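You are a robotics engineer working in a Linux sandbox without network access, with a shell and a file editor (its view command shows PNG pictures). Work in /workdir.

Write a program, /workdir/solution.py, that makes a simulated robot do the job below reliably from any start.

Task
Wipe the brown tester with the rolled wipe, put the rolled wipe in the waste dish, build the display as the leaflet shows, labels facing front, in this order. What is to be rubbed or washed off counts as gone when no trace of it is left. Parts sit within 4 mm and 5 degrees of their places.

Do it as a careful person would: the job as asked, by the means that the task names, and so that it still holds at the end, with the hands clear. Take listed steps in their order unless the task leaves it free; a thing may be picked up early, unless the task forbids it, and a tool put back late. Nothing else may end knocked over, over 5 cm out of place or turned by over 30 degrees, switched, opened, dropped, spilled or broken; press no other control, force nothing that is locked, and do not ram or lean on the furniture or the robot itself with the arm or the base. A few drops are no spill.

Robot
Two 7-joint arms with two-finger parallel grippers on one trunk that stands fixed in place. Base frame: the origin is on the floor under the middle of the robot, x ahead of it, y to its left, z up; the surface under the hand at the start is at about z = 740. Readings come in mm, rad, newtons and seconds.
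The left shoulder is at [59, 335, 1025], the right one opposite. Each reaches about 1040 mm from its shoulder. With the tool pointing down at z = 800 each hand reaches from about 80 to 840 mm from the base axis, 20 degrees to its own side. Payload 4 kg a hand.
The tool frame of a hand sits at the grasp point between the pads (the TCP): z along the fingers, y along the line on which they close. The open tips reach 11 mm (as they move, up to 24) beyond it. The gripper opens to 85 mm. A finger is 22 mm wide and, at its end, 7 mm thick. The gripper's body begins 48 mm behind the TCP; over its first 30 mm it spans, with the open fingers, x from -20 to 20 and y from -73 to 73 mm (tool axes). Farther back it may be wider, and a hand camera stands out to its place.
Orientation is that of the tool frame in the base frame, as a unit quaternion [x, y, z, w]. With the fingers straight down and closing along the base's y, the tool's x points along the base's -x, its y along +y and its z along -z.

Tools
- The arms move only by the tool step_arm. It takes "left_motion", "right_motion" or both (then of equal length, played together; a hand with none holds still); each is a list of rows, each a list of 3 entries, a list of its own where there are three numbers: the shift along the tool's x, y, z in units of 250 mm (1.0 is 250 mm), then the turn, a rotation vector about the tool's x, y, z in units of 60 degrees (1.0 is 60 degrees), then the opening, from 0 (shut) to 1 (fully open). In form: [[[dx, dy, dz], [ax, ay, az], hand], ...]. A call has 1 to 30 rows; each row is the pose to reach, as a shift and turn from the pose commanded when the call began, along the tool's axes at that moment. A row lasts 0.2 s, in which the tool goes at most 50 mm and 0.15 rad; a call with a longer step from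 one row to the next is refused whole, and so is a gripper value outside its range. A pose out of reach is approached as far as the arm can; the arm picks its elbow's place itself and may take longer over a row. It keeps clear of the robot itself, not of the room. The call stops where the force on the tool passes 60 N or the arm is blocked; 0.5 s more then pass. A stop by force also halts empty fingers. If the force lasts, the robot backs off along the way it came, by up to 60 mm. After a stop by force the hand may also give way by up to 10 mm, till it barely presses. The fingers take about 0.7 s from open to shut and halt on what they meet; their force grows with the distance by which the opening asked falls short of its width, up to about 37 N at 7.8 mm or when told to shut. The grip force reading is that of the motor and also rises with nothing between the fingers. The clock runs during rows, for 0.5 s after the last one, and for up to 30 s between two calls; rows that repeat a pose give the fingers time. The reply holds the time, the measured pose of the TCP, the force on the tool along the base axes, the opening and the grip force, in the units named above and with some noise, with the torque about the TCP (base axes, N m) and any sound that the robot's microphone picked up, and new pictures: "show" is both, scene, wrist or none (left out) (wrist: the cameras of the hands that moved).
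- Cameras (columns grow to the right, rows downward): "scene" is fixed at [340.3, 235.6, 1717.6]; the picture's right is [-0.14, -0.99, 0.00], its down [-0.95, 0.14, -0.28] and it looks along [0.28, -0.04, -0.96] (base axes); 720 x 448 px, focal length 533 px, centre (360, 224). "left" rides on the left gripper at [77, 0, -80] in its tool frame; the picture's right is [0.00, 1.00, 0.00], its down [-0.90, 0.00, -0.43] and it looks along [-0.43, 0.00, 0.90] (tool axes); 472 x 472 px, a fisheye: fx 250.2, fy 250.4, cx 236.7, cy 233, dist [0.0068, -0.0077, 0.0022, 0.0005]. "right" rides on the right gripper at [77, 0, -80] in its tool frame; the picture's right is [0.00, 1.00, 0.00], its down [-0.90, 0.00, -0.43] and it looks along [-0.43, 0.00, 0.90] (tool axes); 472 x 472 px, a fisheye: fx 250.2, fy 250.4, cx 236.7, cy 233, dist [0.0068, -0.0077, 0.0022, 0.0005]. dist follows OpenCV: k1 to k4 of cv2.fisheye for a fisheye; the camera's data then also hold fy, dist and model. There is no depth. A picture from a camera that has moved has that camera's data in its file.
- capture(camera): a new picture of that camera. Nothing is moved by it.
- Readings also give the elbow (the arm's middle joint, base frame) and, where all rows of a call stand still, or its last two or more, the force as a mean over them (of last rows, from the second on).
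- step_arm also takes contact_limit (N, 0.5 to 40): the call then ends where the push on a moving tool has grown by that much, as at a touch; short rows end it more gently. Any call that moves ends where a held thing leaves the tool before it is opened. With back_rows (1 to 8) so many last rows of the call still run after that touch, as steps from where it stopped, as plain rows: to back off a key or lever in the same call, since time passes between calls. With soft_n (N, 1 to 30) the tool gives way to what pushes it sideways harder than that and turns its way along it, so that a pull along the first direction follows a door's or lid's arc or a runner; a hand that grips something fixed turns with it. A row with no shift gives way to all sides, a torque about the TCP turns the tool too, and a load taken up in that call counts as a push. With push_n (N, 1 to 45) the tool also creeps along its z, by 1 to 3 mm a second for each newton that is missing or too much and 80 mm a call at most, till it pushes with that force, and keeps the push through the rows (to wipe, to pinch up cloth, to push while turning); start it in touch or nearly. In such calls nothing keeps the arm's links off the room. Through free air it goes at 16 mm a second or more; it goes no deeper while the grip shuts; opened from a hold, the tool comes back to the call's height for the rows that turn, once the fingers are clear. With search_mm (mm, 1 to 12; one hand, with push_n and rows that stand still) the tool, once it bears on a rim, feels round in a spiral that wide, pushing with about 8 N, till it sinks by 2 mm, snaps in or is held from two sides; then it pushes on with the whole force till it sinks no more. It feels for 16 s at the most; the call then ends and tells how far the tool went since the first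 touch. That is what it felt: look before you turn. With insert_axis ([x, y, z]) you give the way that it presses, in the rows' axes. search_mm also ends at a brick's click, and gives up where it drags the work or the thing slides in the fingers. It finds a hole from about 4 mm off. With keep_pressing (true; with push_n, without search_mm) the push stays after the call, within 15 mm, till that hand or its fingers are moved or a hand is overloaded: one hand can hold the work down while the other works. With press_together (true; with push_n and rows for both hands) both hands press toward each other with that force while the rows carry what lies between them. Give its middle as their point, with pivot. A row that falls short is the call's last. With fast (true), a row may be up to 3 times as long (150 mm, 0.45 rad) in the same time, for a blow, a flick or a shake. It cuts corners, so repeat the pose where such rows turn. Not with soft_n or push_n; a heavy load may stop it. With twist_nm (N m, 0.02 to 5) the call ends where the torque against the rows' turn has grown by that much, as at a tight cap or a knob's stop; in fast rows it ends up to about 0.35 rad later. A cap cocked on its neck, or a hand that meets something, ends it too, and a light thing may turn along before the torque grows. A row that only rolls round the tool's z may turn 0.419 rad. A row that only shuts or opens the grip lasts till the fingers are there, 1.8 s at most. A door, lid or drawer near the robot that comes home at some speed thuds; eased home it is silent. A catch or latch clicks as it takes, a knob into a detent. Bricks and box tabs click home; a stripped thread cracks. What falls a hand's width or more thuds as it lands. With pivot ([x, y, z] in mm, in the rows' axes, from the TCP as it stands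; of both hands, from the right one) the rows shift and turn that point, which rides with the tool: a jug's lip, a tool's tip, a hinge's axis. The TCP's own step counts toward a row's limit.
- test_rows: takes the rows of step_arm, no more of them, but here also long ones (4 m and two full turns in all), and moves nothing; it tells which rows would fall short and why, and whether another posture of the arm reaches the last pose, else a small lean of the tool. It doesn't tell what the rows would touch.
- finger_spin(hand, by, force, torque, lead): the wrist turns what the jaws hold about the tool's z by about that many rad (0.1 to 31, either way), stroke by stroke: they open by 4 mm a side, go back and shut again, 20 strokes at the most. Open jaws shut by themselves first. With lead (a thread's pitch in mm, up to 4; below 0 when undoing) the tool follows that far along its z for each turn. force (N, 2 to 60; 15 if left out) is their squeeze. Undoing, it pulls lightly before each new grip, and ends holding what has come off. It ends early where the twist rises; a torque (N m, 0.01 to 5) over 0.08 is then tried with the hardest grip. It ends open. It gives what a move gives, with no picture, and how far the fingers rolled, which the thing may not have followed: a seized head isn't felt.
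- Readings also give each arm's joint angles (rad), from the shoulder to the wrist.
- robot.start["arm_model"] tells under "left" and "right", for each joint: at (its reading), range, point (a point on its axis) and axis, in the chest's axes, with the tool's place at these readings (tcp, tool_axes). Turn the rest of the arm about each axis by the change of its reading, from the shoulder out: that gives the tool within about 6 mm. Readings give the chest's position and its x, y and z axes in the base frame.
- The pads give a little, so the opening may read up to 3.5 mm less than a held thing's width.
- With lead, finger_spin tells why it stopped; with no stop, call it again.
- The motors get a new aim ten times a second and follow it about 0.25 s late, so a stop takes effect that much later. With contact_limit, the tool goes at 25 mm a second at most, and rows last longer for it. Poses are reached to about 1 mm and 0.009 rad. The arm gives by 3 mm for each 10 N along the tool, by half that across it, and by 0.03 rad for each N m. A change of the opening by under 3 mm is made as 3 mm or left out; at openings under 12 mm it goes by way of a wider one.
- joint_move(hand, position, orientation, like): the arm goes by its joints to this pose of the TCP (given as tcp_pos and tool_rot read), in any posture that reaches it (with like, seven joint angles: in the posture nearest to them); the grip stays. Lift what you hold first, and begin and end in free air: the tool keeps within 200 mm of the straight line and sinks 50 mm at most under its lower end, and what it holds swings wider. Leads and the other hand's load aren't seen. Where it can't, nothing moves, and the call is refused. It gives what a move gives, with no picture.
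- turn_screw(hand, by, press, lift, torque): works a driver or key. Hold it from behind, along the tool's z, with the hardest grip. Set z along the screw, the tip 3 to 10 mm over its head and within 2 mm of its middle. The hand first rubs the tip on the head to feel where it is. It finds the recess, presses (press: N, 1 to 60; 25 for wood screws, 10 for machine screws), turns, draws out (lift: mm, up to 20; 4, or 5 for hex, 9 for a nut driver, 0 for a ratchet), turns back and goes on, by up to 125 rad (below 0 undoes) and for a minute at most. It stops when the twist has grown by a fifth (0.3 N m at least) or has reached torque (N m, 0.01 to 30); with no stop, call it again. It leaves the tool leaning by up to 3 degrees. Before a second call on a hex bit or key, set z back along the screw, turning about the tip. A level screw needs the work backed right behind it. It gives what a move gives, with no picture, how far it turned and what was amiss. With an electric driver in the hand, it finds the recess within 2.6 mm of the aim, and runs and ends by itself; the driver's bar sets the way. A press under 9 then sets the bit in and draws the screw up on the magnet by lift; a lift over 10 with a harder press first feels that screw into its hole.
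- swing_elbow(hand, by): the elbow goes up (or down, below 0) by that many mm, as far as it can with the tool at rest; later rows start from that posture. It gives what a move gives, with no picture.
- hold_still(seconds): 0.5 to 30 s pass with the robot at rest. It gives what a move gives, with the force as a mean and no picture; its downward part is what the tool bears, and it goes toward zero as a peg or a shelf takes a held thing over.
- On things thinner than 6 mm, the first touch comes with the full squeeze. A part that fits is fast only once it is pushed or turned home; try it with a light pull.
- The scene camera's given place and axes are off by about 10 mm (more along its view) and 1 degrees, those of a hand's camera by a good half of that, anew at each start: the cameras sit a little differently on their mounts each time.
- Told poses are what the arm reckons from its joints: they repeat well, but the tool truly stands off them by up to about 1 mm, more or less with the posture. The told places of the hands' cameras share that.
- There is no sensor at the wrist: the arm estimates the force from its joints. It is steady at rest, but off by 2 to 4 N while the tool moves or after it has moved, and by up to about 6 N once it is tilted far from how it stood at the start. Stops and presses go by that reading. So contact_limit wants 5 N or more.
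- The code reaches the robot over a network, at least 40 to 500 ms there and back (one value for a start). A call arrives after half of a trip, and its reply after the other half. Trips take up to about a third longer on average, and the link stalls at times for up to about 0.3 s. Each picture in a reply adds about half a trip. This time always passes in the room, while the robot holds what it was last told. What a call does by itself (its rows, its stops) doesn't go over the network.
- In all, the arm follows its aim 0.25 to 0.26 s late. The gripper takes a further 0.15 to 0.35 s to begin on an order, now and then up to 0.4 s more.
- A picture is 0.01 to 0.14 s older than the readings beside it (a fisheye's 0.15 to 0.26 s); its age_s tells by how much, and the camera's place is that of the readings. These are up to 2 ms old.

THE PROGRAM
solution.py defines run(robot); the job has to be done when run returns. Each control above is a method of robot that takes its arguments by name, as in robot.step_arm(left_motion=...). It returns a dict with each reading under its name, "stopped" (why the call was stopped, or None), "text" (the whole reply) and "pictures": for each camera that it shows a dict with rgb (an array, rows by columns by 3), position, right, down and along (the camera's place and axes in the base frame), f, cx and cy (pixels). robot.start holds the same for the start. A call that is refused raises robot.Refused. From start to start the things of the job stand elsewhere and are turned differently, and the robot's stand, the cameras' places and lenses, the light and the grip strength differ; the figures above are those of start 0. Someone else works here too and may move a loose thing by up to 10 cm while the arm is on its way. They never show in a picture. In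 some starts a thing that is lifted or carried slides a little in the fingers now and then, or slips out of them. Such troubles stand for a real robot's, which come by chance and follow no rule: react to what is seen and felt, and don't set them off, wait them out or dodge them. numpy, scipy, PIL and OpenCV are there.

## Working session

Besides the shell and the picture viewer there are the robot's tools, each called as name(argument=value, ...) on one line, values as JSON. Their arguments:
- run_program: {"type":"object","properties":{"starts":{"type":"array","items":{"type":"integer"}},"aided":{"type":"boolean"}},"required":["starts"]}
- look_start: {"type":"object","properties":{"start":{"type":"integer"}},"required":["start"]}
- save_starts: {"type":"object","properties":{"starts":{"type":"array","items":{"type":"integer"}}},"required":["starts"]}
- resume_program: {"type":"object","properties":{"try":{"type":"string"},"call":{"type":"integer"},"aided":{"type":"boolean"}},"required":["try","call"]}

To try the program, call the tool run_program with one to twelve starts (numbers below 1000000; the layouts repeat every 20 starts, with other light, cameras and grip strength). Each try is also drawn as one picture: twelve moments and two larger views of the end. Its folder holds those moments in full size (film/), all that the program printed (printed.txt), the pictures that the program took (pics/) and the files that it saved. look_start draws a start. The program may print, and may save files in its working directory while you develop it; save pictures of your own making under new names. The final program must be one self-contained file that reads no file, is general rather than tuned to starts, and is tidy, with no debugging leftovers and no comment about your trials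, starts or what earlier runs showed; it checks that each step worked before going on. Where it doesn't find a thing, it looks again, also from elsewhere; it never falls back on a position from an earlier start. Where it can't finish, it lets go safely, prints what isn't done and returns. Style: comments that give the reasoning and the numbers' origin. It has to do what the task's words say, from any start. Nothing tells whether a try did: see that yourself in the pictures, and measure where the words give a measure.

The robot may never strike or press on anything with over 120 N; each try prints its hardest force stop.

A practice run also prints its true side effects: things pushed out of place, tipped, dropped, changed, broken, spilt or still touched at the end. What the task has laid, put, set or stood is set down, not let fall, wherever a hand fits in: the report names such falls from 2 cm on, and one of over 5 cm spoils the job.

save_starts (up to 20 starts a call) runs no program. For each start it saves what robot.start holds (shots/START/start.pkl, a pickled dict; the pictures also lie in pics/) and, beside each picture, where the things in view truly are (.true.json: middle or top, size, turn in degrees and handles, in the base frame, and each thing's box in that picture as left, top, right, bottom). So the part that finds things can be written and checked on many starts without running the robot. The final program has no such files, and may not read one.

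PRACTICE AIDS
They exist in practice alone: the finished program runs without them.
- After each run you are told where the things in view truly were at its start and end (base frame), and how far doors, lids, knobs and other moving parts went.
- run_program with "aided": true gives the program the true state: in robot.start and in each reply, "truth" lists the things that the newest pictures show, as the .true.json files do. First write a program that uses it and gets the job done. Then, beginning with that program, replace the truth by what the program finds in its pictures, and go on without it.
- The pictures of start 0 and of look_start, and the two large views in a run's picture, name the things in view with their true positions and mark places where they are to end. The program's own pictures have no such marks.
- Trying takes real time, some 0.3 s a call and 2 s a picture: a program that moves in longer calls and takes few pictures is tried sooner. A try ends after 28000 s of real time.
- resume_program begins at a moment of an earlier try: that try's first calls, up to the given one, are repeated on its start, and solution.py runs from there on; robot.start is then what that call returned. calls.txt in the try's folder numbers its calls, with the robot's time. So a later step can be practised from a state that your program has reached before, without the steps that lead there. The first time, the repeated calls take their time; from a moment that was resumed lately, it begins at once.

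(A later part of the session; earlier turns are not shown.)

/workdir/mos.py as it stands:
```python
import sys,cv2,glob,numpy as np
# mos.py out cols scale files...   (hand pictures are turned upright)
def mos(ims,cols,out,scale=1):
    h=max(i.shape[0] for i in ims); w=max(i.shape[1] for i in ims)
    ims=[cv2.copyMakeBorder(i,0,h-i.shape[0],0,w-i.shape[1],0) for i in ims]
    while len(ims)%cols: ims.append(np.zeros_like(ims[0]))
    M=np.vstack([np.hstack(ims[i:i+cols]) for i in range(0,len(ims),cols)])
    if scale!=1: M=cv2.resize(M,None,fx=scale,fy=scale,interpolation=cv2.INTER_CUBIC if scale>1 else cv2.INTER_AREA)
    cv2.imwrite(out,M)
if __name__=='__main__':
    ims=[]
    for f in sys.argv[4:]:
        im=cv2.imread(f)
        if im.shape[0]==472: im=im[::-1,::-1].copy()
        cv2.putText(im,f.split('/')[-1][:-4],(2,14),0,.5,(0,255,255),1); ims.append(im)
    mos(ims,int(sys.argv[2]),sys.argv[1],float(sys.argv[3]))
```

run_program(starts=[1,2,3,4,5,6,7,8,9,10], aided=true)

```text
start 1: the program ran to its end; ended at 160 s after 57 calls; force stops 0; side effects: none; picture: runs/016_start1/film.png
truly, at the start (base frame, mm): rolled wipe middle [506.0, -200.0, 757.0], its own corners [[500.0, -148.0, 764.0], [498.0, -168.0, 761.0], [514.0, -170.0, 750.0], [514.0, -145.0, 752.0]], 11% lying open; brown tester middle [549.0, -64.0, 801.0], turned -93.0 degrees; display dish top [531.0, 456.0, 752.0], turned -83.0 degrees; side cheek middle [669.0, 549.0, 810.0], turned -83.0 degrees; side cheek middle [633.0, 454.0, 810.0], turned -83.0 degrees; header card middle [721.0, 510.0, 805.0], turned -83.0 degrees; front rail middle [581.0, 492.0, 764.0], turned -83.0 degrees; pink tester middle [700.0, -219.0, 816.0], turned -95.0 degrees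; teal tester middle [697.0, -40.0, 816.0], turned 93.0 degrees; orange tester middle [674.0, -136.0, 816.0], turned -81.0 degrees; grey tester middle [600.0, -221.0, 801.0], turned -76.0 degrees; grey tester's flip lid middle [599.0, -221.0, 858.0], turned to -0.0 degrees (shut 0.0, open 150.0); brown tester's flip lid middle [549.0, -64.0, 858.0], turned to -0.0 degrees (shut 0.0, open 150.0); orange tester's flip lid middle [673.0, -136.0, 887.0], turned to -0.0 degrees (shut 0.0, open 150.0); pink tester's flip lid middle [699.0, -219.0, 887.0], turned to -0.0 degrees (shut 0.0, open 150.0); teal tester's flip lid middle [697.0, -40.0, 887.0], turned to -0.0 degrees (shut 0.0, open 150.0)
truly, at the end (base frame, mm): rolled wipe middle [506.0, -200.0, 757.0], its own corners [[500.0, -148.0, 764.0], [498.0, -168.0, 761.0], [514.0, -170.0, 750.0], [514.0, -145.0, 752.0]], 11% lying open; brown tester middle [549.0, -64.0, 801.0], turned -93.0 degrees; display dish top [531.0, 456.0, 752.0], turned -83.0 degrees; side cheek middle [669.0, 549.0, 810.0], turned -83.0 degrees; side cheek middle [633.0, 454.0, 810.0], turned -83.0 degrees; header card middle [721.0, 510.0, 805.0], turned -83.0 degrees; front rail middle [581.0, 492.0, 764.0], turned -83.0 degrees; pink tester middle [700.0, -219.0, 816.0], turned -95.0 degrees; teal tester middle [697.0, -40.0, 816.0], turned 93.0 degrees; orange tester middle [674.0, -136.0, 816.0], turned -81.0 degrees; grey tester middle [600.0, -221.0, 801.0], turned -76.0 degrees; waste dish middle [531.0, 456.0, 762.0], turned -83.0 degrees; parts board middle [617.0, 497.0, 751.0], turned -83.0 degrees; grey tester's flip lid middle [599.0, -221.0, 858.0], turned to -0.0 degrees (shut 0.0, open 150.0); pink tester's flip lid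 middle [699.0, -219.0, 887.0], turned to -0.0 degrees (shut 0.0, open 150.0); orange tester's flip lid middle [673.0, -136.0, 887.0], turned to -0.0 degrees (shut 0.0, open 150.0)
truly, parts that move: grey tester's flip lid turns from 0 (shut) to 150 (open) degrees: -0 at the start, -0 to -0 on the way, -0 at the end; brown tester's flip lid turns from 0 (shut) to 150 (open) degrees: -0 at the start, -0 to -0 on the way, -0 at the end; orange tester's flip lid turns from 0 (shut) to 150 (open) degrees: -0 at the start, -0 to -0 on the way, -0 at the end; pink tester's flip lid turns from 0 (shut) to 150 (open) degrees: -0 at the start, -0 to -0 on the way, -0 at the end; teal tester's flip lid turns from 0 (shut) to 150 (open) degrees: -0 at the start, -0 to -0 on the way, -0 at the end

start 2: the program ran to its end; ended at 157 s after 57 calls; force stops 0; side effects: none; picture: runs/016_start2/film.png
truly, at the start (base frame, mm): rolled wipe middle [565.0, -316.0, 757.0], its own corners [[562.0, -263.0, 764.0], [558.0, -284.0, 762.0], [574.0, -286.0, 750.0], [575.0, -261.0, 752.0]], 11% lying open; brown tester middle [613.0, -182.0, 801.0], turned -95.0 degrees; display dish top [564.0, 314.0, 752.0], turned -75.0 degrees; side cheek middle [689.0, 424.0, 810.0], turned -75.0 degrees; side cheek middle [665.0, 325.0, 810.0], turned -75.0 degrees; header card middle [745.0, 392.0, 805.0], turned -75.0 degrees; front rail middle [608.0, 356.0, 764.0], turned -75.0 degrees; pink tester middle [765.0, -357.0, 816.0], turned -154.0 degrees; teal tester middle [753.0, -173.0, 816.0], turned -76.0 degrees; orange tester middle [735.0, -258.0, 816.0], turned -83.0 degrees; grey tester middle [657.0, -340.0, 801.0], turned -78.0 degrees; brown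 tester's flip lid middle [612.0, -181.0, 858.0], turned to -0.0 degrees (shut 0.0, open 150.0); grey tester's flip lid middle [657.0, -340.0, 858.0], turned to -0.0 degrees (shut 0.0, open 150.0); waste dish middle [564.0, 314.0, 762.0], turned -75.0 degrees; orange tester's flip lid middle [734.0, -258.0, 887.0], turned to -0.0 degrees (shut 0.0, open 150.0); teal tester's flip lid middle [752.0, -173.0, 887.0], turned to -0.0 degrees (shut 0.0, open 150.0)
truly, at the end (base frame, mm): rolled wipe middle [565.0, -316.0, 757.0], its own corners [[562.0, -263.0, 764.0], [558.0, -284.0, 762.0], [574.0, -286.0, 750.0], [575.0, -261.0, 752.0]], 11% lying open; brown tester middle [613.0, -182.0, 801.0], turned -95.0 degrees; display dish top [564.0, 314.0, 752.0], turned -75.0 degrees; side cheek middle [689.0, 424.0, 810.0], turned -75.0 degrees; side cheek middle [665.0, 325.0, 810.0], turned -75.0 degrees; header card middle [745.0, 392.0, 805.0], turned -75.0 degrees; front rail middle [608.0, 356.0, 764.0], turned -75.0 degrees; pink tester middle [765.0, -357.0, 816.0], turned -154.0 degrees; teal tester middle [753.0, -173.0, 816.0], turned -76.0 degrees; orange tester middle [735.0, -258.0, 816.0], turned -83.0 degrees; grey tester middle [657.0, -340.0, 801.0], turned -78.0 degrees; grey tester's flip lid middle [657.0, -340.0, 858.0], turned to -0.0 degrees (shut 0.0, open 150.0); waste dish middle [564.0, 314.0, 762.0], turned -75.0 degrees; parts board middle [643.0, 365.0, 751.0], turned -75.0 degrees; pink tester's flip lid middle [764.0, -356.0, 887.0], turned to -0.0 degrees (shut 0.0, open 150.0); brown tester's flip lid middle [612.0, -181.0, 858.0], turned to -0.0 degrees (shut 0.0, open 150.0)
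truly, parts that move: brown tester's flip lid turns from 0 (shut) to 150 (open) degrees: -0 at the start, -0 to -0 on the way, -0 at the end; grey tester's flip lid turns from 0 (shut) to 150 (open) degrees: -0 at the start, -0 to -0 on the way, -0 at the end; orange tester's flip lid turns from 0 (shut) to 150 (open) degrees: -0 at the start, -0 to -0 on the way, -0 at the end; teal tester's flip lid turns from 0 (shut) to 150 (open) degrees: -0 at the start, -0 to -0 on the way, -0 at the end; pink tester's flip lid turns from 0 (shut) to 150 (open) degrees: -0 at the start, -0 to -0 on the way, -0 at the end

start 3: the program ran to its end; ended at 148 s after 57 calls; force stops 0; side effects: none; picture: runs/016_start3/film.png
truly, at the start (base frame, mm): rolled wipe middle [527.0, -314.0, 757.0], its own corners [[525.0, -262.0, 764.0], [521.0, -282.0, 762.0], [536.0, -285.0, 749.0], [538.0, -260.0, 752.0]], 12% lying open; brown tester middle [575.0, -180.0, 801.0], turned -96.0 degrees; display dish top [540.0, 311.0, 752.0], turned -91.0 degrees; side cheek middle [690.0, 384.0, 810.0], turned -91.0 degrees; side cheek middle [641.0, 294.0, 810.0], turned -91.0 degrees; header card middle [735.0, 338.0, 805.0], turned -91.0 degrees; front rail middle [594.0, 340.0, 764.0], turned -91.0 degrees; pink tester middle [719.0, -342.0, 816.0], turned -98.0 degrees; teal tester middle [715.0, -172.0, 816.0], turned -77.0 degrees; orange tester middle [697.0, -258.0, 816.0], turned -84.0 degrees; grey tester middle [619.0, -339.0, 801.0], turned -79.0 degrees; brown tester's flip lid middle [575.0, -180.0, 858.0], turned to -0.0 degrees (shut 0.0, open 150.0); grey tester's flip lid middle [619.0, -339.0, 858.0], turned to -0.0 degrees (shut 0.0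, open 150.0); orange tester's flip lid middle [696.0, -258.0, 887.0], turned to -0.0 degrees (shut 0.0, open 150.0); waste dish middle [540.0, 311.0, 762.0], turned -91.0 degrees; teal tester's flip lid middle [715.0, -172.0, 887.0], turned to -0.0 degrees (shut 0.0, open 150.0)
truly, at the end (base frame, mm): rolled wipe middle [527.0, -314.0, 757.0], its own corners [[525.0, -262.0, 764.0], [521.0, -282.0, 762.0], [536.0, -285.0, 749.0], [538.0, -260.0, 752.0]], 12% lying open; brown tester middle [575.0, -180.0, 801.0], turned -96.0 degrees; display dish top [540.0, 311.0, 752.0], turned -91.0 degrees; side cheek middle [690.0, 384.0, 810.0], turned -91.0 degrees; side cheek middle [641.0, 294.0, 810.0], turned -91.0 degrees; header card middle [735.0, 338.0, 805.0], turned -91.0 degrees; front rail middle [594.0, 340.0, 764.0], turned -91.0 degrees; pink tester middle [719.0, -342.0, 816.0], turned -98.0 degrees; teal tester middle [715.0, -172.0, 816.0], turned -77.0 degrees; orange tester middle [697.0, -258.0, 816.0], turned -84.0 degrees; grey tester middle [619.0, -339.0, 801.0], turned -79.0 degrees; grey tester's flip lid middle [619.0, -339.0, 858.0], turned to -0.0 degrees (shut 0.0, open 150.0); waste dish middle [540.0, 311.0, 762.0], turned -91.0 degrees; pink tester's flip lid middle [718.0, -342.0, 887.0], turned to -0.0 degrees (shut 0.0, open 150.0); brown tester's flip lid middle [575.0, -180.0, 858.0], turned to -0.0 degrees (shut 0.0, open 150.0); parts board middle [630.0, 340.0, 751.0], turned -91.0 degrees
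truly, parts that move: brown tester's flip lid turns from 0 (shut) to 150 (open) degrees: -0 at the start, -0 to -0 on the way, -0 at the end; grey tester's flip lid turns from 0 (shut) to 150 (open) degrees: -0 at the start, -0 to -0 on the way, -0 at the end; orange tester's flip lid turns from 0 (shut) to 150 (open) degrees: -0 at the start, -0 to -0 on the way, -0 at the end; teal tester's flip lid turns from 0 (shut) to 150 (open) degrees: -0 at the start, -0 to -0 on the way, -0 at the end; pink tester's flip lid turns from 0 (shut) to 150 (open) degrees: -0 at the start, -0 to -0 on the way, -0 at the end

start 4: the program ran to its end; ended at 156 s after 57 calls; force stops 0; side effects: none; picture: runs/016_start4/film.png
truly, at the start (base frame, mm): rolled wipe middle [550.0, -322.0, 757.0], its own corners [[550.0, -270.0, 764.0], [545.0, -290.0, 762.0], [560.0, -293.0, 749.0], [562.0, -268.0, 752.0]], 11% lying open; brown tester middle [603.0, -208.0, 801.0], turned -50.0 degrees; display dish top [557.0, 302.0, 752.0], turned -88.0 degrees; side cheek middle [703.0, 381.0, 810.0], turned -88.0 degrees; side cheek middle [658.0, 290.0, 810.0], turned -88.0 degrees; header card middle [751.0, 337.0, 805.0], turned -88.0 degrees; front rail middle [610.0, 333.0, 764.0], turned -88.0 degrees; pink tester middle [741.0, -356.0, 816.0], turned -99.0 degrees; teal tester middle [743.0, -186.0, 816.0], turned -78.0 degrees; orange tester middle [722.0, -271.0, 816.0], turned -85.0 degrees; grey tester middle [641.0, -350.0, 801.0], turned -80.0 degrees; brown tester's flip lid middle [603.0, -208.0, 858.0], turned to -0.0 degrees (shut 0.0, open 150.0); grey tester's flip lid middle [641.0, -350.0, 858.0], turned to -0.0 degrees (shut 0.0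, open 150.0); orange tester's flip lid middle [721.0, -271.0, 887.0], turned to -0.0 degrees (shut 0.0, open 150.0); pink tester's flip lid middle [740.0, -356.0, 887.0], turned to -0.0 degrees (shut 0.0, open 150.0); teal tester's flip lid middle [742.0, -186.0, 887.0], turned to -0.0 degrees (shut 0.0, open 150.0)
truly, at the end (base frame, mm): rolled wipe middle [550.0, -322.0, 757.0], its own corners [[550.0, -270.0, 764.0], [545.0, -290.0, 762.0], [560.0, -293.0, 749.0], [562.0, -268.0, 752.0]], 11% lying open; brown tester middle [603.0, -208.0, 801.0], turned -50.0 degrees; display dish top [557.0, 302.0, 752.0], turned -88.0 degrees; side cheek middle [703.0, 381.0, 810.0], turned -88.0 degrees; side cheek middle [658.0, 290.0, 810.0], turned -88.0 degrees; header card middle [751.0, 337.0, 805.0], turned -88.0 degrees; front rail middle [610.0, 333.0, 764.0], turned -88.0 degrees; pink tester middle [741.0, -356.0, 816.0], turned -99.0 degrees; teal tester middle [743.0, -186.0, 816.0], turned -78.0 degrees; orange tester middle [722.0, -271.0, 816.0], turned -85.0 degrees; grey tester middle [641.0, -350.0, 801.0], turned -80.0 degrees; grey tester's flip lid middle [641.0, -350.0, 858.0], turned to -0.0 degrees (shut 0.0, open 150.0); waste dish middle [557.0, 302.0, 762.0], turned -88.0 degrees; brown tester's flip lid middle [603.0, -208.0, 858.0], turned to -0.0 degrees (shut 0.0, open 150.0); pink tester's flip lid middle [740.0, -356.0, 887.0], turned to -0.0 degrees (shut 0.0, open 150.0); parts board middle [646.0, 334.0, 751.0], turned -88.0 degrees
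truly, parts that move: brown tester's flip lid turns from 0 (shut) to 150 (open) degrees: -0 at the start, -0 to -0 on the way, -0 at the end; grey tester's flip lid turns from 0 (shut) to 150 (open) degrees: -0 at the start, -0 to -0 on the way, -0 at the end; orange tester's flip lid turns from 0 (shut) to 150 (open) degrees: -0 at the start, -0 to -0 on the way, -0 at the end; pink tester's flip lid turns from 0 (shut) to 150 (open) degrees: -0 at the start, -0 to -0 on the way, -0 at the end; teal tester's flip lid turns from 0 (shut) to 150 (open) degrees: -0 at the start, -0 to -0 on the way, -0 at the end

start 5: the program ran to its end; ended at 147 s after 57 calls; force stops 0; side effects: none; picture: runs/016_start5/film.png
truly, at the start (base frame, mm): rolled wipe middle [561.0, -118.0, 757.0], its own corners [[565.0, -66.0, 764.0], [558.0, -85.0, 762.0], [573.0, -89.0, 749.0], [577.0, -65.0, 752.0]], 11% lying open; brown tester middle [624.0, 10.0, 801.0], turned -102.0 degrees; display dish top [530.0, 478.0, 752.0], turned -91.0 degrees; side cheek middle [680.0, 551.0, 810.0], turned -91.0 degrees; side cheek middle [631.0, 462.0, 810.0], turned -91.0 degrees; header card middle [725.0, 505.0, 805.0], turned -91.0 degrees; front rail middle [584.0, 507.0, 764.0], turned -91.0 degrees; pink tester middle [748.0, -168.0, 816.0], turned -104.0 degrees; teal tester middle [764.0, 1.0, 816.0], turned -83.0 degrees; orange tester middle [723.0, -91.0, 816.0], turned -167.0 degrees; grey tester middle [649.0, -153.0, 801.0], turned -85.0 degrees; waste dish middle [530.0, 478.0, 762.0], turned -91.0 degrees; parts board middle [620.0, 507.0, 751.0], turned -91.0 degrees
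truly, at the end (base frame, mm): rolled wipe middle [561.0, -118.0, 757.0], its own corners [[565.0, -66.0, 764.0], [558.0, -85.0, 762.0], [573.0, -89.0, 749.0], [577.0, -65.0, 752.0]], 11% lying open; brown tester middle [624.0, 10.0, 801.0], turned -102.0 degrees; display dish top [530.0, 478.0, 752.0], turned -91.0 degrees; side cheek middle [680.0, 551.0, 810.0], turned -91.0 degrees; side cheek middle [631.0, 462.0, 810.0], turned -91.0 degrees; header card middle [725.0, 505.0, 805.0], turned -91.0 degrees; front rail middle [584.0, 507.0, 764.0], turned -91.0 degrees; pink tester middle [748.0, -168.0, 816.0], turned -104.0 degrees; teal tester middle [764.0, 1.0, 816.0], turned -83.0 degrees; orange tester middle [723.0, -91.0, 816.0], turned -167.0 degrees; grey tester middle [649.0, -153.0, 801.0], turned -85.0 degrees; waste dish middle [530.0, 478.0, 762.0], turned -91.0 degrees; parts board middle [620.0, 507.0, 751.0], turned -91.0 degrees; display base middle [625.0, 220.0, 763.0], turned -90.0 degrees; grey tester's flip lid middle [648.0, -154.0, 858.0], turned to -0.0 degrees (shut 0.0, open 150.0)
truly, parts that move: grey tester's flip lid turns from 0 (shut) to 150 (open) degrees: -0 at the start, -0 to -0 on the way, -0 at the end; pink tester's flip lid turns from 0 (shut) to 150 (open) degrees: -0 at the start, -0 to -0 on the way, -0 at the end; orange tester's flip lid turns from 0 (shut) to 150 (open) degrees: -0 at the start, -0 to -0 on the way, -0 at the end; brown tester's flip lid turns from 0 (shut) to 150 (open) degrees: -0 at the start, -0 to -0 on the way, -0 at the end; teal tester's flip lid turns from 0 (shut) to 150 (open) degrees: -0 at the start, -0 to -0 on the way, -0 at the end

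start 6: the program ran to its end; ended at 129 s after 57 calls; force stops 0; side effects: none; picture: runs/016_start6/film.png
truly, at the start (base frame, mm): rolled wipe middle [524.0, -355.0, 757.0], its own corners [[518.0, -303.0, 764.0], [516.0, -324.0, 762.0], [530.0, -325.0, 749.0], [530.0, -300.0, 752.0]], 11% lying open; brown tester middle [575.0, -203.0, 801.0], turned 71.0 degrees; display dish top [549.0, 306.0, 752.0], turned -103.0 degrees; side cheek middle [711.0, 345.0, 810.0], turned -103.0 degrees; side cheek middle [644.0, 268.0, 810.0], turned -103.0 degrees; header card middle [746.0, 290.0, 805.0], turned -103.0 degrees; front rail middle [609.0, 323.0, 764.0], turned -103.0 degrees; pink tester middle [718.0, -368.0, 816.0], turned -93.0 degrees; teal tester middle [701.0, -199.0, 816.0], turned -72.0 degrees; orange tester middle [678.0, -281.0, 816.0], turned -8.0 degrees; grey tester middle [618.0, -373.0, 801.0], turned -74.0 degrees; grey tester's flip lid middle [617.0, -373.0, 858.0], turned to -0.0 degrees (shut 0.0, open 150.0); orange tester's flip lid middle [678.0, -282.0, 887.0], turned to -0.0 degrees (shut 0.0, open 150.0); brown tester's flip lid middle [575.0, -203.0, 858.0], turned to -0.0 degrees (shut 0.0, open 150.0); pink tester's flip lid middle [717.0, -368.0, 887.0], turned to -0.0 degrees (shut 0.0, open 150.0); teal tester's flip lid middle [700.0, -199.0, 887.0], turned to -0.0 degrees (shut 0.0, open 150.0)
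truly, at the end (base frame, mm): rolled wipe middle [524.0, -355.0, 757.0], its own corners [[518.0, -303.0, 764.0], [516.0, -324.0, 762.0], [530.0, -325.0, 749.0], [530.0, -300.0, 752.0]], 11% lying open; brown tester middle [575.0, -203.0, 801.0], turned 71.0 degrees; display dish top [549.0, 306.0, 752.0], turned -103.0 degrees; side cheek middle [711.0, 345.0, 810.0], turned -103.0 degrees; side cheek middle [644.0, 268.0, 810.0], turned -103.0 degrees; header card middle [746.0, 290.0, 805.0], turned -103.0 degrees; front rail middle [609.0, 323.0, 764.0], turned -103.0 degrees; pink tester middle [718.0, -368.0, 816.0], turned -93.0 degrees; teal tester middle [701.0, -199.0, 816.0], turned -72.0 degrees; orange tester middle [678.0, -281.0, 816.0], turned -8.0 degrees; grey tester middle [618.0, -373.0, 801.0], turned -74.0 degrees; grey tester's flip lid middle [617.0, -373.0, 858.0], turned to -0.0 degrees (shut 0.0, open 150.0); waste dish middle [549.0, 306.0, 762.0], turned -103.0 degrees; pink tester's flip lid middle [717.0, -368.0, 887.0], turned to -0.0 degrees (shut 0.0, open 150.0); orange tester's flip lid middle [678.0, -282.0, 887.0], turned to -0.0 degrees (shut 0.0, open 150.0); brown tester's flip lid middle [575.0, -203.0, 858.0], turned to -0.0 degrees (shut 0.0, open 150.0)
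truly, parts that move: grey tester's flip lid turns from 0 (shut) to 150 (open) degrees: -0 at the start, -0 to -0 on the way, -0 at the end; orange tester's flip lid turns from 0 (shut) to 150 (open) degrees: -0 at the start, -0 to -0 on the way, -0 at the end; brown tester's flip lid turns from 0 (shut) to 150 (open) degrees: -0 at the start, -0 to -0 on the way, -0 at the end; pink tester's flip lid turns from 0 (shut) to 150 (open) degrees: -0 at the start, -0 to -0 on the way, -0 at the end; teal tester's flip lid turns from 0 (shut) to 150 (open) degrees: -0 at the start, -0 to -0 on the way, -0 at the end

start 7: the program ran to its end; ended at 151 s after 57 calls; force stops 0; side effects: none; picture: runs/016_start7/film.png
truly, at the start (base frame, mm): rolled wipe middle [508.0, -334.0, 757.0], its own corners [[503.0, -282.0, 764.0], [501.0, -303.0, 762.0], [515.0, -304.0, 749.0], [516.0, -279.0, 752.0]], 11% lying open; brown tester middle [549.0, -198.0, 801.0], turned -92.0 degrees; display dish top [511.0, 313.0, 752.0], turned -95.0 degrees; side cheek middle [666.0, 374.0, 810.0], turned -95.0 degrees; side cheek middle [610.0, 289.0, 810.0], turned -95.0 degrees; header card middle [708.0, 325.0, 805.0], turned -95.0 degrees; front rail middle [568.0, 338.0, 764.0], turned -95.0 degrees; pink tester middle [702.0, -351.0, 816.0], turned -94.0 degrees; teal tester middle [685.0, -200.0, 816.0], turned 102.0 degrees; orange tester middle [667.0, -283.0, 816.0], turned -22.0 degrees; grey tester middle [601.0, -354.0, 801.0], turned -75.0 degrees; grey tester's flip lid middle [601.0, -354.0, 858.0], turned to -0.0 degrees (shut 0.0, open 150.0); brown tester's flip lid middle [549.0, -198.0, 858.0], turned to -0.0 degrees (shut 0.0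, open 150.0); orange tester's flip lid middle [667.0, -284.0, 887.0], turned to -0.0 degrees (shut 0.0, open 150.0); pink tester's flip lid middle [701.0, -351.0, 887.0], turned to -0.0 degrees (shut 0.0, open 150.0); teal tester's flip lid middle [685.0, -200.0, 887.0], turned to -0.0 degrees (shut 0.0, open 150.0)
truly, at the end (base frame, mm): rolled wipe middle [508.0, -334.0, 757.0], its own corners [[503.0, -282.0, 764.0], [501.0, -303.0, 762.0], [515.0, -304.0, 749.0], [516.0, -279.0, 752.0]], 11% lying open; brown tester middle [549.0, -198.0, 801.0], turned -92.0 degrees; display dish top [511.0, 313.0, 752.0], turned -95.0 degrees; side cheek middle [666.0, 374.0, 810.0], turned -95.0 degrees; side cheek middle [610.0, 289.0, 810.0], turned -95.0 degrees; header card middle [708.0, 325.0, 805.0], turned -95.0 degrees; front rail middle [568.0, 338.0, 764.0], turned -95.0 degrees; pink tester middle [702.0, -351.0, 816.0], turned -94.0 degrees; teal tester middle [685.0, -200.0, 816.0], turned 102.0 degrees; orange tester middle [667.0, -283.0, 816.0], turned -22.0 degrees; grey tester middle [601.0, -354.0, 801.0], turned -75.0 degrees; grey tester's flip lid middle [601.0, -354.0, 858.0], turned to -0.0 degrees (shut 0.0, open 150.0); waste dish middle [511.0, 313.0, 762.0], turned -95.0 degrees; pink tester's flip lid middle [701.0, -351.0, 887.0], turned to -0.0 degrees (shut 0.0, open 150.0); orange tester's flip lid middle [667.0, -284.0, 887.0], turned to -0.0 degrees (shut 0.0, open 150.0); brown tester's flip lid middle [549.0, -198.0, 858.0], turned to -0.0 degrees (shut 0.0, open 150.0)
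truly, parts that move: grey tester's flip lid turns from 0 (shut) to 150 (open) degrees: -0 at the start, -0 to -0 on the way, -0 at the end; brown tester's flip lid turns from 0 (shut) to 150 (open) degrees: -0 at the start, -0 to -0 on the way, -0 at the end; orange tester's flip lid turns from 0 (shut) to 150 (open) degrees: -0 at the start, -0 to -0 on the way, -0 at the end; pink tester's flip lid turns from 0 (shut) to 150 (open) degrees: -0 at the start, -0 to -0 on the way, -0 at the end; teal tester's flip lid turns from 0 (shut) to 150 (open) degrees: -0 at the start, -0 to -0 on the way, -0 at the end

start 8: the program ran to its end; ended at 167 s after 57 calls; force stops 0; side effects: none; picture: runs/016_start8/film.png
truly, at the start (base frame, mm): rolled wipe middle [532.0, -332.0, 757.0], its own corners [[525.0, -280.0, 764.0], [523.0, -301.0, 762.0], [538.0, -302.0, 750.0], [538.0, -277.0, 752.0]], 11% lying open; brown tester middle [559.0, -195.0, 801.0], turned -114.0 degrees; display dish top [532.0, 290.0, 752.0], turned -86.0 degrees; side cheek middle [675.0, 376.0, 810.0], turned -86.0 degrees; side cheek middle [634.0, 283.0, 810.0], turned -86.0 degrees; header card middle [724.0, 335.0, 805.0], turned -86.0 degrees; front rail middle [584.0, 324.0, 764.0], turned -86.0 degrees; pink tester middle [735.0, -344.0, 816.0], turned 18.0 degrees; teal tester middle [724.0, -171.0, 816.0], turned 46.0 degrees; orange tester middle [697.0, -260.0, 816.0], turned -78.0 degrees; grey tester middle [626.0, -349.0, 801.0], turned -73.0 degrees; brown tester's flip lid middle [559.0, -195.0, 858.0], turned to -0.0 degrees (shut 0.0, open 150.0); grey tester's flip lid middle [626.0, -349.0, 858.0], turned to -0.0 degrees (shut 0.0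, open 150.0); waste dish middle [532.0, 290.0, 762.0], turned -86.0 degrees; orange tester's flip lid middle [696.0, -260.0, 887.0], turned to -0.0 degrees (shut 0.0, open 150.0); display base middle [625.0, 20.0, 763.0], turned -90.0 degrees
truly, at the end (base frame, mm): rolled wipe middle [532.0, -332.0, 757.0], its own corners [[525.0, -280.0, 764.0], [523.0, -301.0, 762.0], [538.0, -302.0, 750.0], [538.0, -277.0, 752.0]], 11% lying open; brown tester middle [559.0, -195.0, 801.0], turned -114.0 degrees; display dish top [532.0, 290.0, 752.0], turned -86.0 degrees; side cheek middle [675.0, 376.0, 810.0], turned -86.0 degrees; side cheek middle [634.0, 283.0, 810.0], turned -86.0 degrees; header card middle [724.0, 335.0, 805.0], turned -86.0 degrees; front rail middle [584.0, 324.0, 764.0], turned -86.0 degrees; pink tester middle [735.0, -344.0, 816.0], turned 18.0 degrees; teal tester middle [724.0, -171.0, 816.0], turned 46.0 degrees; orange tester middle [697.0, -260.0, 816.0], turned -78.0 degrees; grey tester middle [626.0, -349.0, 801.0], turned -73.0 degrees; grey tester's flip lid middle [626.0, -349.0, 858.0], turned to -0.0 degrees (shut 0.0, open 150.0); waste dish middle [532.0, 290.0, 762.0], turned -86.0 degrees; brown tester's flip lid middle [559.0, -195.0, 858.0], turned to -0.0 degrees (shut 0.0, open 150.0); pink tester's flip lid middle [736.0, -345.0, 887.0], turned to -0.0 degrees (shut 0.0, open 150.0); parts board middle [620.0, 327.0, 751.0], turned -86.0 degrees
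truly, parts that move: brown tester's flip lid turns from 0 (shut) to 150 (open) degrees: -0 at the start, -0 to -0 on the way, -0 at the end; grey tester's flip lid turns from 0 (shut) to 150 (open) degrees: -0 at the start, -0 to -0 on the way, -0 at the end; orange tester's flip lid turns from 0 (shut) to 150 (open) degrees: -0 at the start, -0 to -0 on the way, -0 at the end; pink tester's flip lid turns from 0 (shut) to 150 (open) degrees: -0 at the start, -0 to -0 on the way, -0 at the end; teal tester's flip lid turns from 0 (shut) to 150 (open) degrees: -0 at the start, -0 to -0 on the way, -0 at the end

start 9: the program ran to its end; ended at 140 s after 57 calls; force stops 0; side effects: none; picture: runs/016_start9/film.png
truly, at the start (base frame, mm): rolled wipe middle [552.0, -206.0, 757.0], its own corners [[560.0, -154.0, 764.0], [552.0, -173.0, 762.0], [566.0, -178.0, 749.0], [573.0, -154.0, 752.0]], 11% lying open; brown tester middle [624.0, -83.0, 801.0], turned -106.0 degrees; display dish top [564.0, 443.0, 752.0], turned -111.0 degrees; side cheek middle [730.0, 459.0, 810.0], turned -111.0 degrees; side cheek middle [653.0, 392.0, 810.0], turned -111.0 degrees; header card middle [757.0, 401.0, 805.0], turned -111.0 degrees; front rail middle [625.0, 451.0, 764.0], turned -111.0 degrees; pink tester middle [736.0, -268.0, 816.0], turned -108.0 degrees; teal tester middle [763.0, -100.0, 816.0], turned -87.0 degrees; orange tester middle [730.0, -181.0, 816.0], turned -94.0 degrees; grey tester middle [638.0, -247.0, 801.0], turned -89.0 degrees; brown tester's flip lid middle [624.0, -83.0, 858.0], turned to -0.0 degrees (shut 0.0, open 150.0); grey tester's flip lid middle [638.0, -247.0, 858.0], turned to -0.0 degrees (shut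 0.0, open 150.0); orange tester's flip lid middle [729.0, -181.0, 887.0], turned to -0.0 degrees (shut 0.0, open 150.0); teal tester's flip lid middle [762.0, -100.0, 887.0], turned to -0.0 degrees (shut 0.0, open 150.0); pink tester's flip lid middle [735.0, -268.0, 887.0], turned to -0.0 degrees (shut 0.0, open 150.0)
truly, at the end (base frame, mm): rolled wipe middle [552.0, -206.0, 757.0], its own corners [[560.0, -154.0, 764.0], [552.0, -173.0, 762.0], [566.0, -178.0, 749.0], [573.0, -154.0, 752.0]], 11% lying open; brown tester middle [624.0, -83.0, 801.0], turned -106.0 degrees; display dish top [564.0, 443.0, 752.0], turned -111.0 degrees; side cheek middle [730.0, 459.0, 810.0], turned -111.0 degrees; side cheek middle [653.0, 392.0, 810.0], turned -111.0 degrees; header card middle [757.0, 401.0, 805.0], turned -111.0 degrees; front rail middle [625.0, 451.0, 764.0], turned -111.0 degrees; pink tester middle [736.0, -268.0, 816.0], turned -108.0 degrees; teal tester middle [763.0, -100.0, 816.0], turned -87.0 degrees; orange tester middle [730.0, -181.0, 816.0], turned -94.0 degrees; grey tester middle [638.0, -247.0, 801.0], turned -89.0 degrees; waste dish middle [564.0, 443.0, 762.0], turned -111.0 degrees; grey tester's flip lid middle [638.0, -247.0, 858.0], turned to -0.0 degrees (shut 0.0, open 150.0); parts board middle [659.0, 438.0, 751.0], turned -111.0 degrees; pink tester's flip lid middle [735.0, -268.0, 887.0], turned to -0.0 degrees (shut 0.0, open 150.0)
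truly, parts that move: brown tester's flip lid turns from 0 (shut) to 150 (open) degrees: -0 at the start, -0 to -0 on the way, -0 at the end; grey tester's flip lid turns from 0 (shut) to 150 (open) degrees: -0 at the start, -0 to -0 on the way, -0 at the end; orange tester's flip lid turns from 0 (shut) to 150 (open) degrees: -0 at the start, -0 to -0 on the way, -0 at the end; teal tester's flip lid turns from 0 (shut) to 150 (open) degrees: -0 at the start, -0 to -0 on the way, -0 at the end; pink tester's flip lid turns from 0 (shut) to 150 (open) degrees: -0 at the start, -0 to -0 on the way, -0 at the end

start 10: the program ran to its end; ended at 156 s after 57 calls; force stops 0; side effects: none; picture: runs/016_start10/film.png
truly, at the start (base frame, mm): rolled wipe middle [521.0, -203.0, 757.0], its own corners [[526.0, -151.0, 764.0], [519.0, -170.0, 762.0], [533.0, -175.0, 749.0], [538.0, -150.0, 752.0]], 11% lying open; brown tester middle [586.0, -76.0, 801.0], turned -103.0 degrees; display dish top [568.0, 435.0, 752.0], turned -92.0 degrees; side cheek middle [720.0, 505.0, 810.0], turned -92.0 degrees; side cheek middle [669.0, 417.0, 810.0], turned -92.0 degrees; header card middle [764.0, 458.0, 805.0], turned -92.0 degrees; front rail middle [623.0, 463.0, 764.0], turned -92.0 degrees; pink tester middle [707.0, -256.0, 816.0], turned -105.0 degrees; teal tester middle [742.0, -91.0, 816.0], turned 50.0 degrees; orange tester middle [697.0, -169.0, 816.0], turned -91.0 degrees; grey tester middle [626.0, -242.0, 801.0], turned 42.0 degrees; brown tester's flip lid middle [586.0, -76.0, 858.0], turned to -0.0 degrees (shut 0.0, open 150.0); grey tester's flip lid middle [627.0, -242.0, 858.0], turned to -0.0 degrees (shut 0.0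, open 150.0); orange tester's flip lid middle [696.0, -169.0, 887.0], turned to -0.0 degrees (shut 0.0, open 150.0); pink tester's flip lid middle [707.0, -256.0, 887.0], turned to -0.0 degrees (shut 0.0, open 150.0); teal tester's flip lid middle [742.0, -91.0, 887.0], turned to -0.0 degrees (shut 0.0, open 150.0)
truly, at the end (base frame, mm): rolled wipe middle [521.0, -203.0, 757.0], its own corners [[526.0, -151.0, 764.0], [519.0, -170.0, 762.0], [533.0, -175.0, 749.0], [538.0, -150.0, 752.0]], 11% lying open; brown tester middle [586.0, -76.0, 801.0], turned -103.0 degrees; display dish top [568.0, 435.0, 752.0], turned -92.0 degrees; side cheek middle [720.0, 505.0, 810.0], turned -92.0 degrees; side cheek middle [669.0, 417.0, 810.0], turned -92.0 degrees; header card middle [764.0, 458.0, 805.0], turned -92.0 degrees; front rail middle [623.0, 463.0, 764.0], turned -92.0 degrees; pink tester middle [707.0, -256.0, 816.0], turned -105.0 degrees; teal tester middle [742.0, -91.0, 816.0], turned 50.0 degrees; orange tester middle [697.0, -169.0, 816.0], turned -91.0 degrees; grey tester middle [626.0, -242.0, 801.0], turned 42.0 degrees; waste dish middle [568.0, 435.0, 762.0], turned -92.0 degrees; grey tester's flip lid middle [627.0, -242.0, 858.0], turned to -0.0 degrees (shut 0.0, open 150.0); parts board middle [659.0, 462.0, 751.0], turned -92.0 degrees; pink tester's flip lid middle [707.0, -256.0, 887.0], turned to -0.0 degrees (shut 0.0, open 150.0); orange tester's flip lid middle [696.0, -169.0, 887.0], turned to -0.0 degrees (shut 0.0, open 150.0)
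truly, parts that move: brown tester's flip lid turns from 0 (shut) to 150 (open) degrees: -0 at the start, -0 to -0 on the way, -0 at the end; grey tester's flip lid turns from 0 (shut) to 150 (open) degrees: -0 at the start, -0 to -0 on the way, -0 at the end; orange tester's flip lid turns from 0 (shut) to 150 (open) degrees: -0 at the start, -0 to -0 on the way, -0 at the end; pink tester's flip lid turns from 0 (shut) to 150 (open) degrees: -0 at the start, -0 to -0 on the way, -0 at the end; teal tester's flip lid turns from 0 (shut) to 150 (open) degrees: -0 at the start, -0 to -0 on the way, -0 at the end
```

```bash
cd /workdir && python3 -c "
import cv2,numpy as np,pickle
from mos import mos
P=pickle.load(open('runs/016_start8/pics.pkl','rb')); print(len(P),{k:v for k,v in P[0].items() if k!='rgb'})
mos([np.ascontiguousarray(p['rgb'][::-1,::-1,::-1]) for p in P],6,'v/a.png',.7)"; ls runs/016_start8/pics | head -8; cat runs/016_start8/calls.txt | head -12
```

```text
18 {'position': array([ 520.8, -427.4, 1080.2]), 'right': array([-1.0e+00, -2.5e-03,  5.0e-04]), 'down': array([-0.002 ,  0.9026,  0.4304]), 'along': array([-0.0015,  0.4304, -0.9026]), 'f': 250.2, 'cx': 236.7, 'cy': 233.0, 'fy': 250.4, 'dist': array([ 0.0068, -0.0077,  0.0022,  0.0005]), 'model': 'fisheye', 'age_s': 0.177, 'tag': 'survey', 'cam': 'right', 'tcp': (array([ 520.2, -350.4, 1000. ]), array([[ 4.24025515e-03, -9.99987015e-01, -2.82683677e-03],
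       [-9.99991010e-01, -4.24025515e-03, -5.99329350e-06],
       [-5.99329350e-06,  2.82683677e-03, -9.99996004e-01]]))}
000_left.json
000_left.png
000_right.json
000_right.png
000_scene.json
000_scene.png
006_right.json
006_right.png
1 11.8 s joint_move
2 25.2 s joint_move
3 26.6 s hold_still
4 27.0 s capture
5 29.5 s joint_move
6 31.0 s hold_still
7 31.4 s capture
8 33.8 s joint_move
9 35.2 s hold_still
10 35.6 s capture
11 42.2 s joint_move
12 43.6 s hold_still
```

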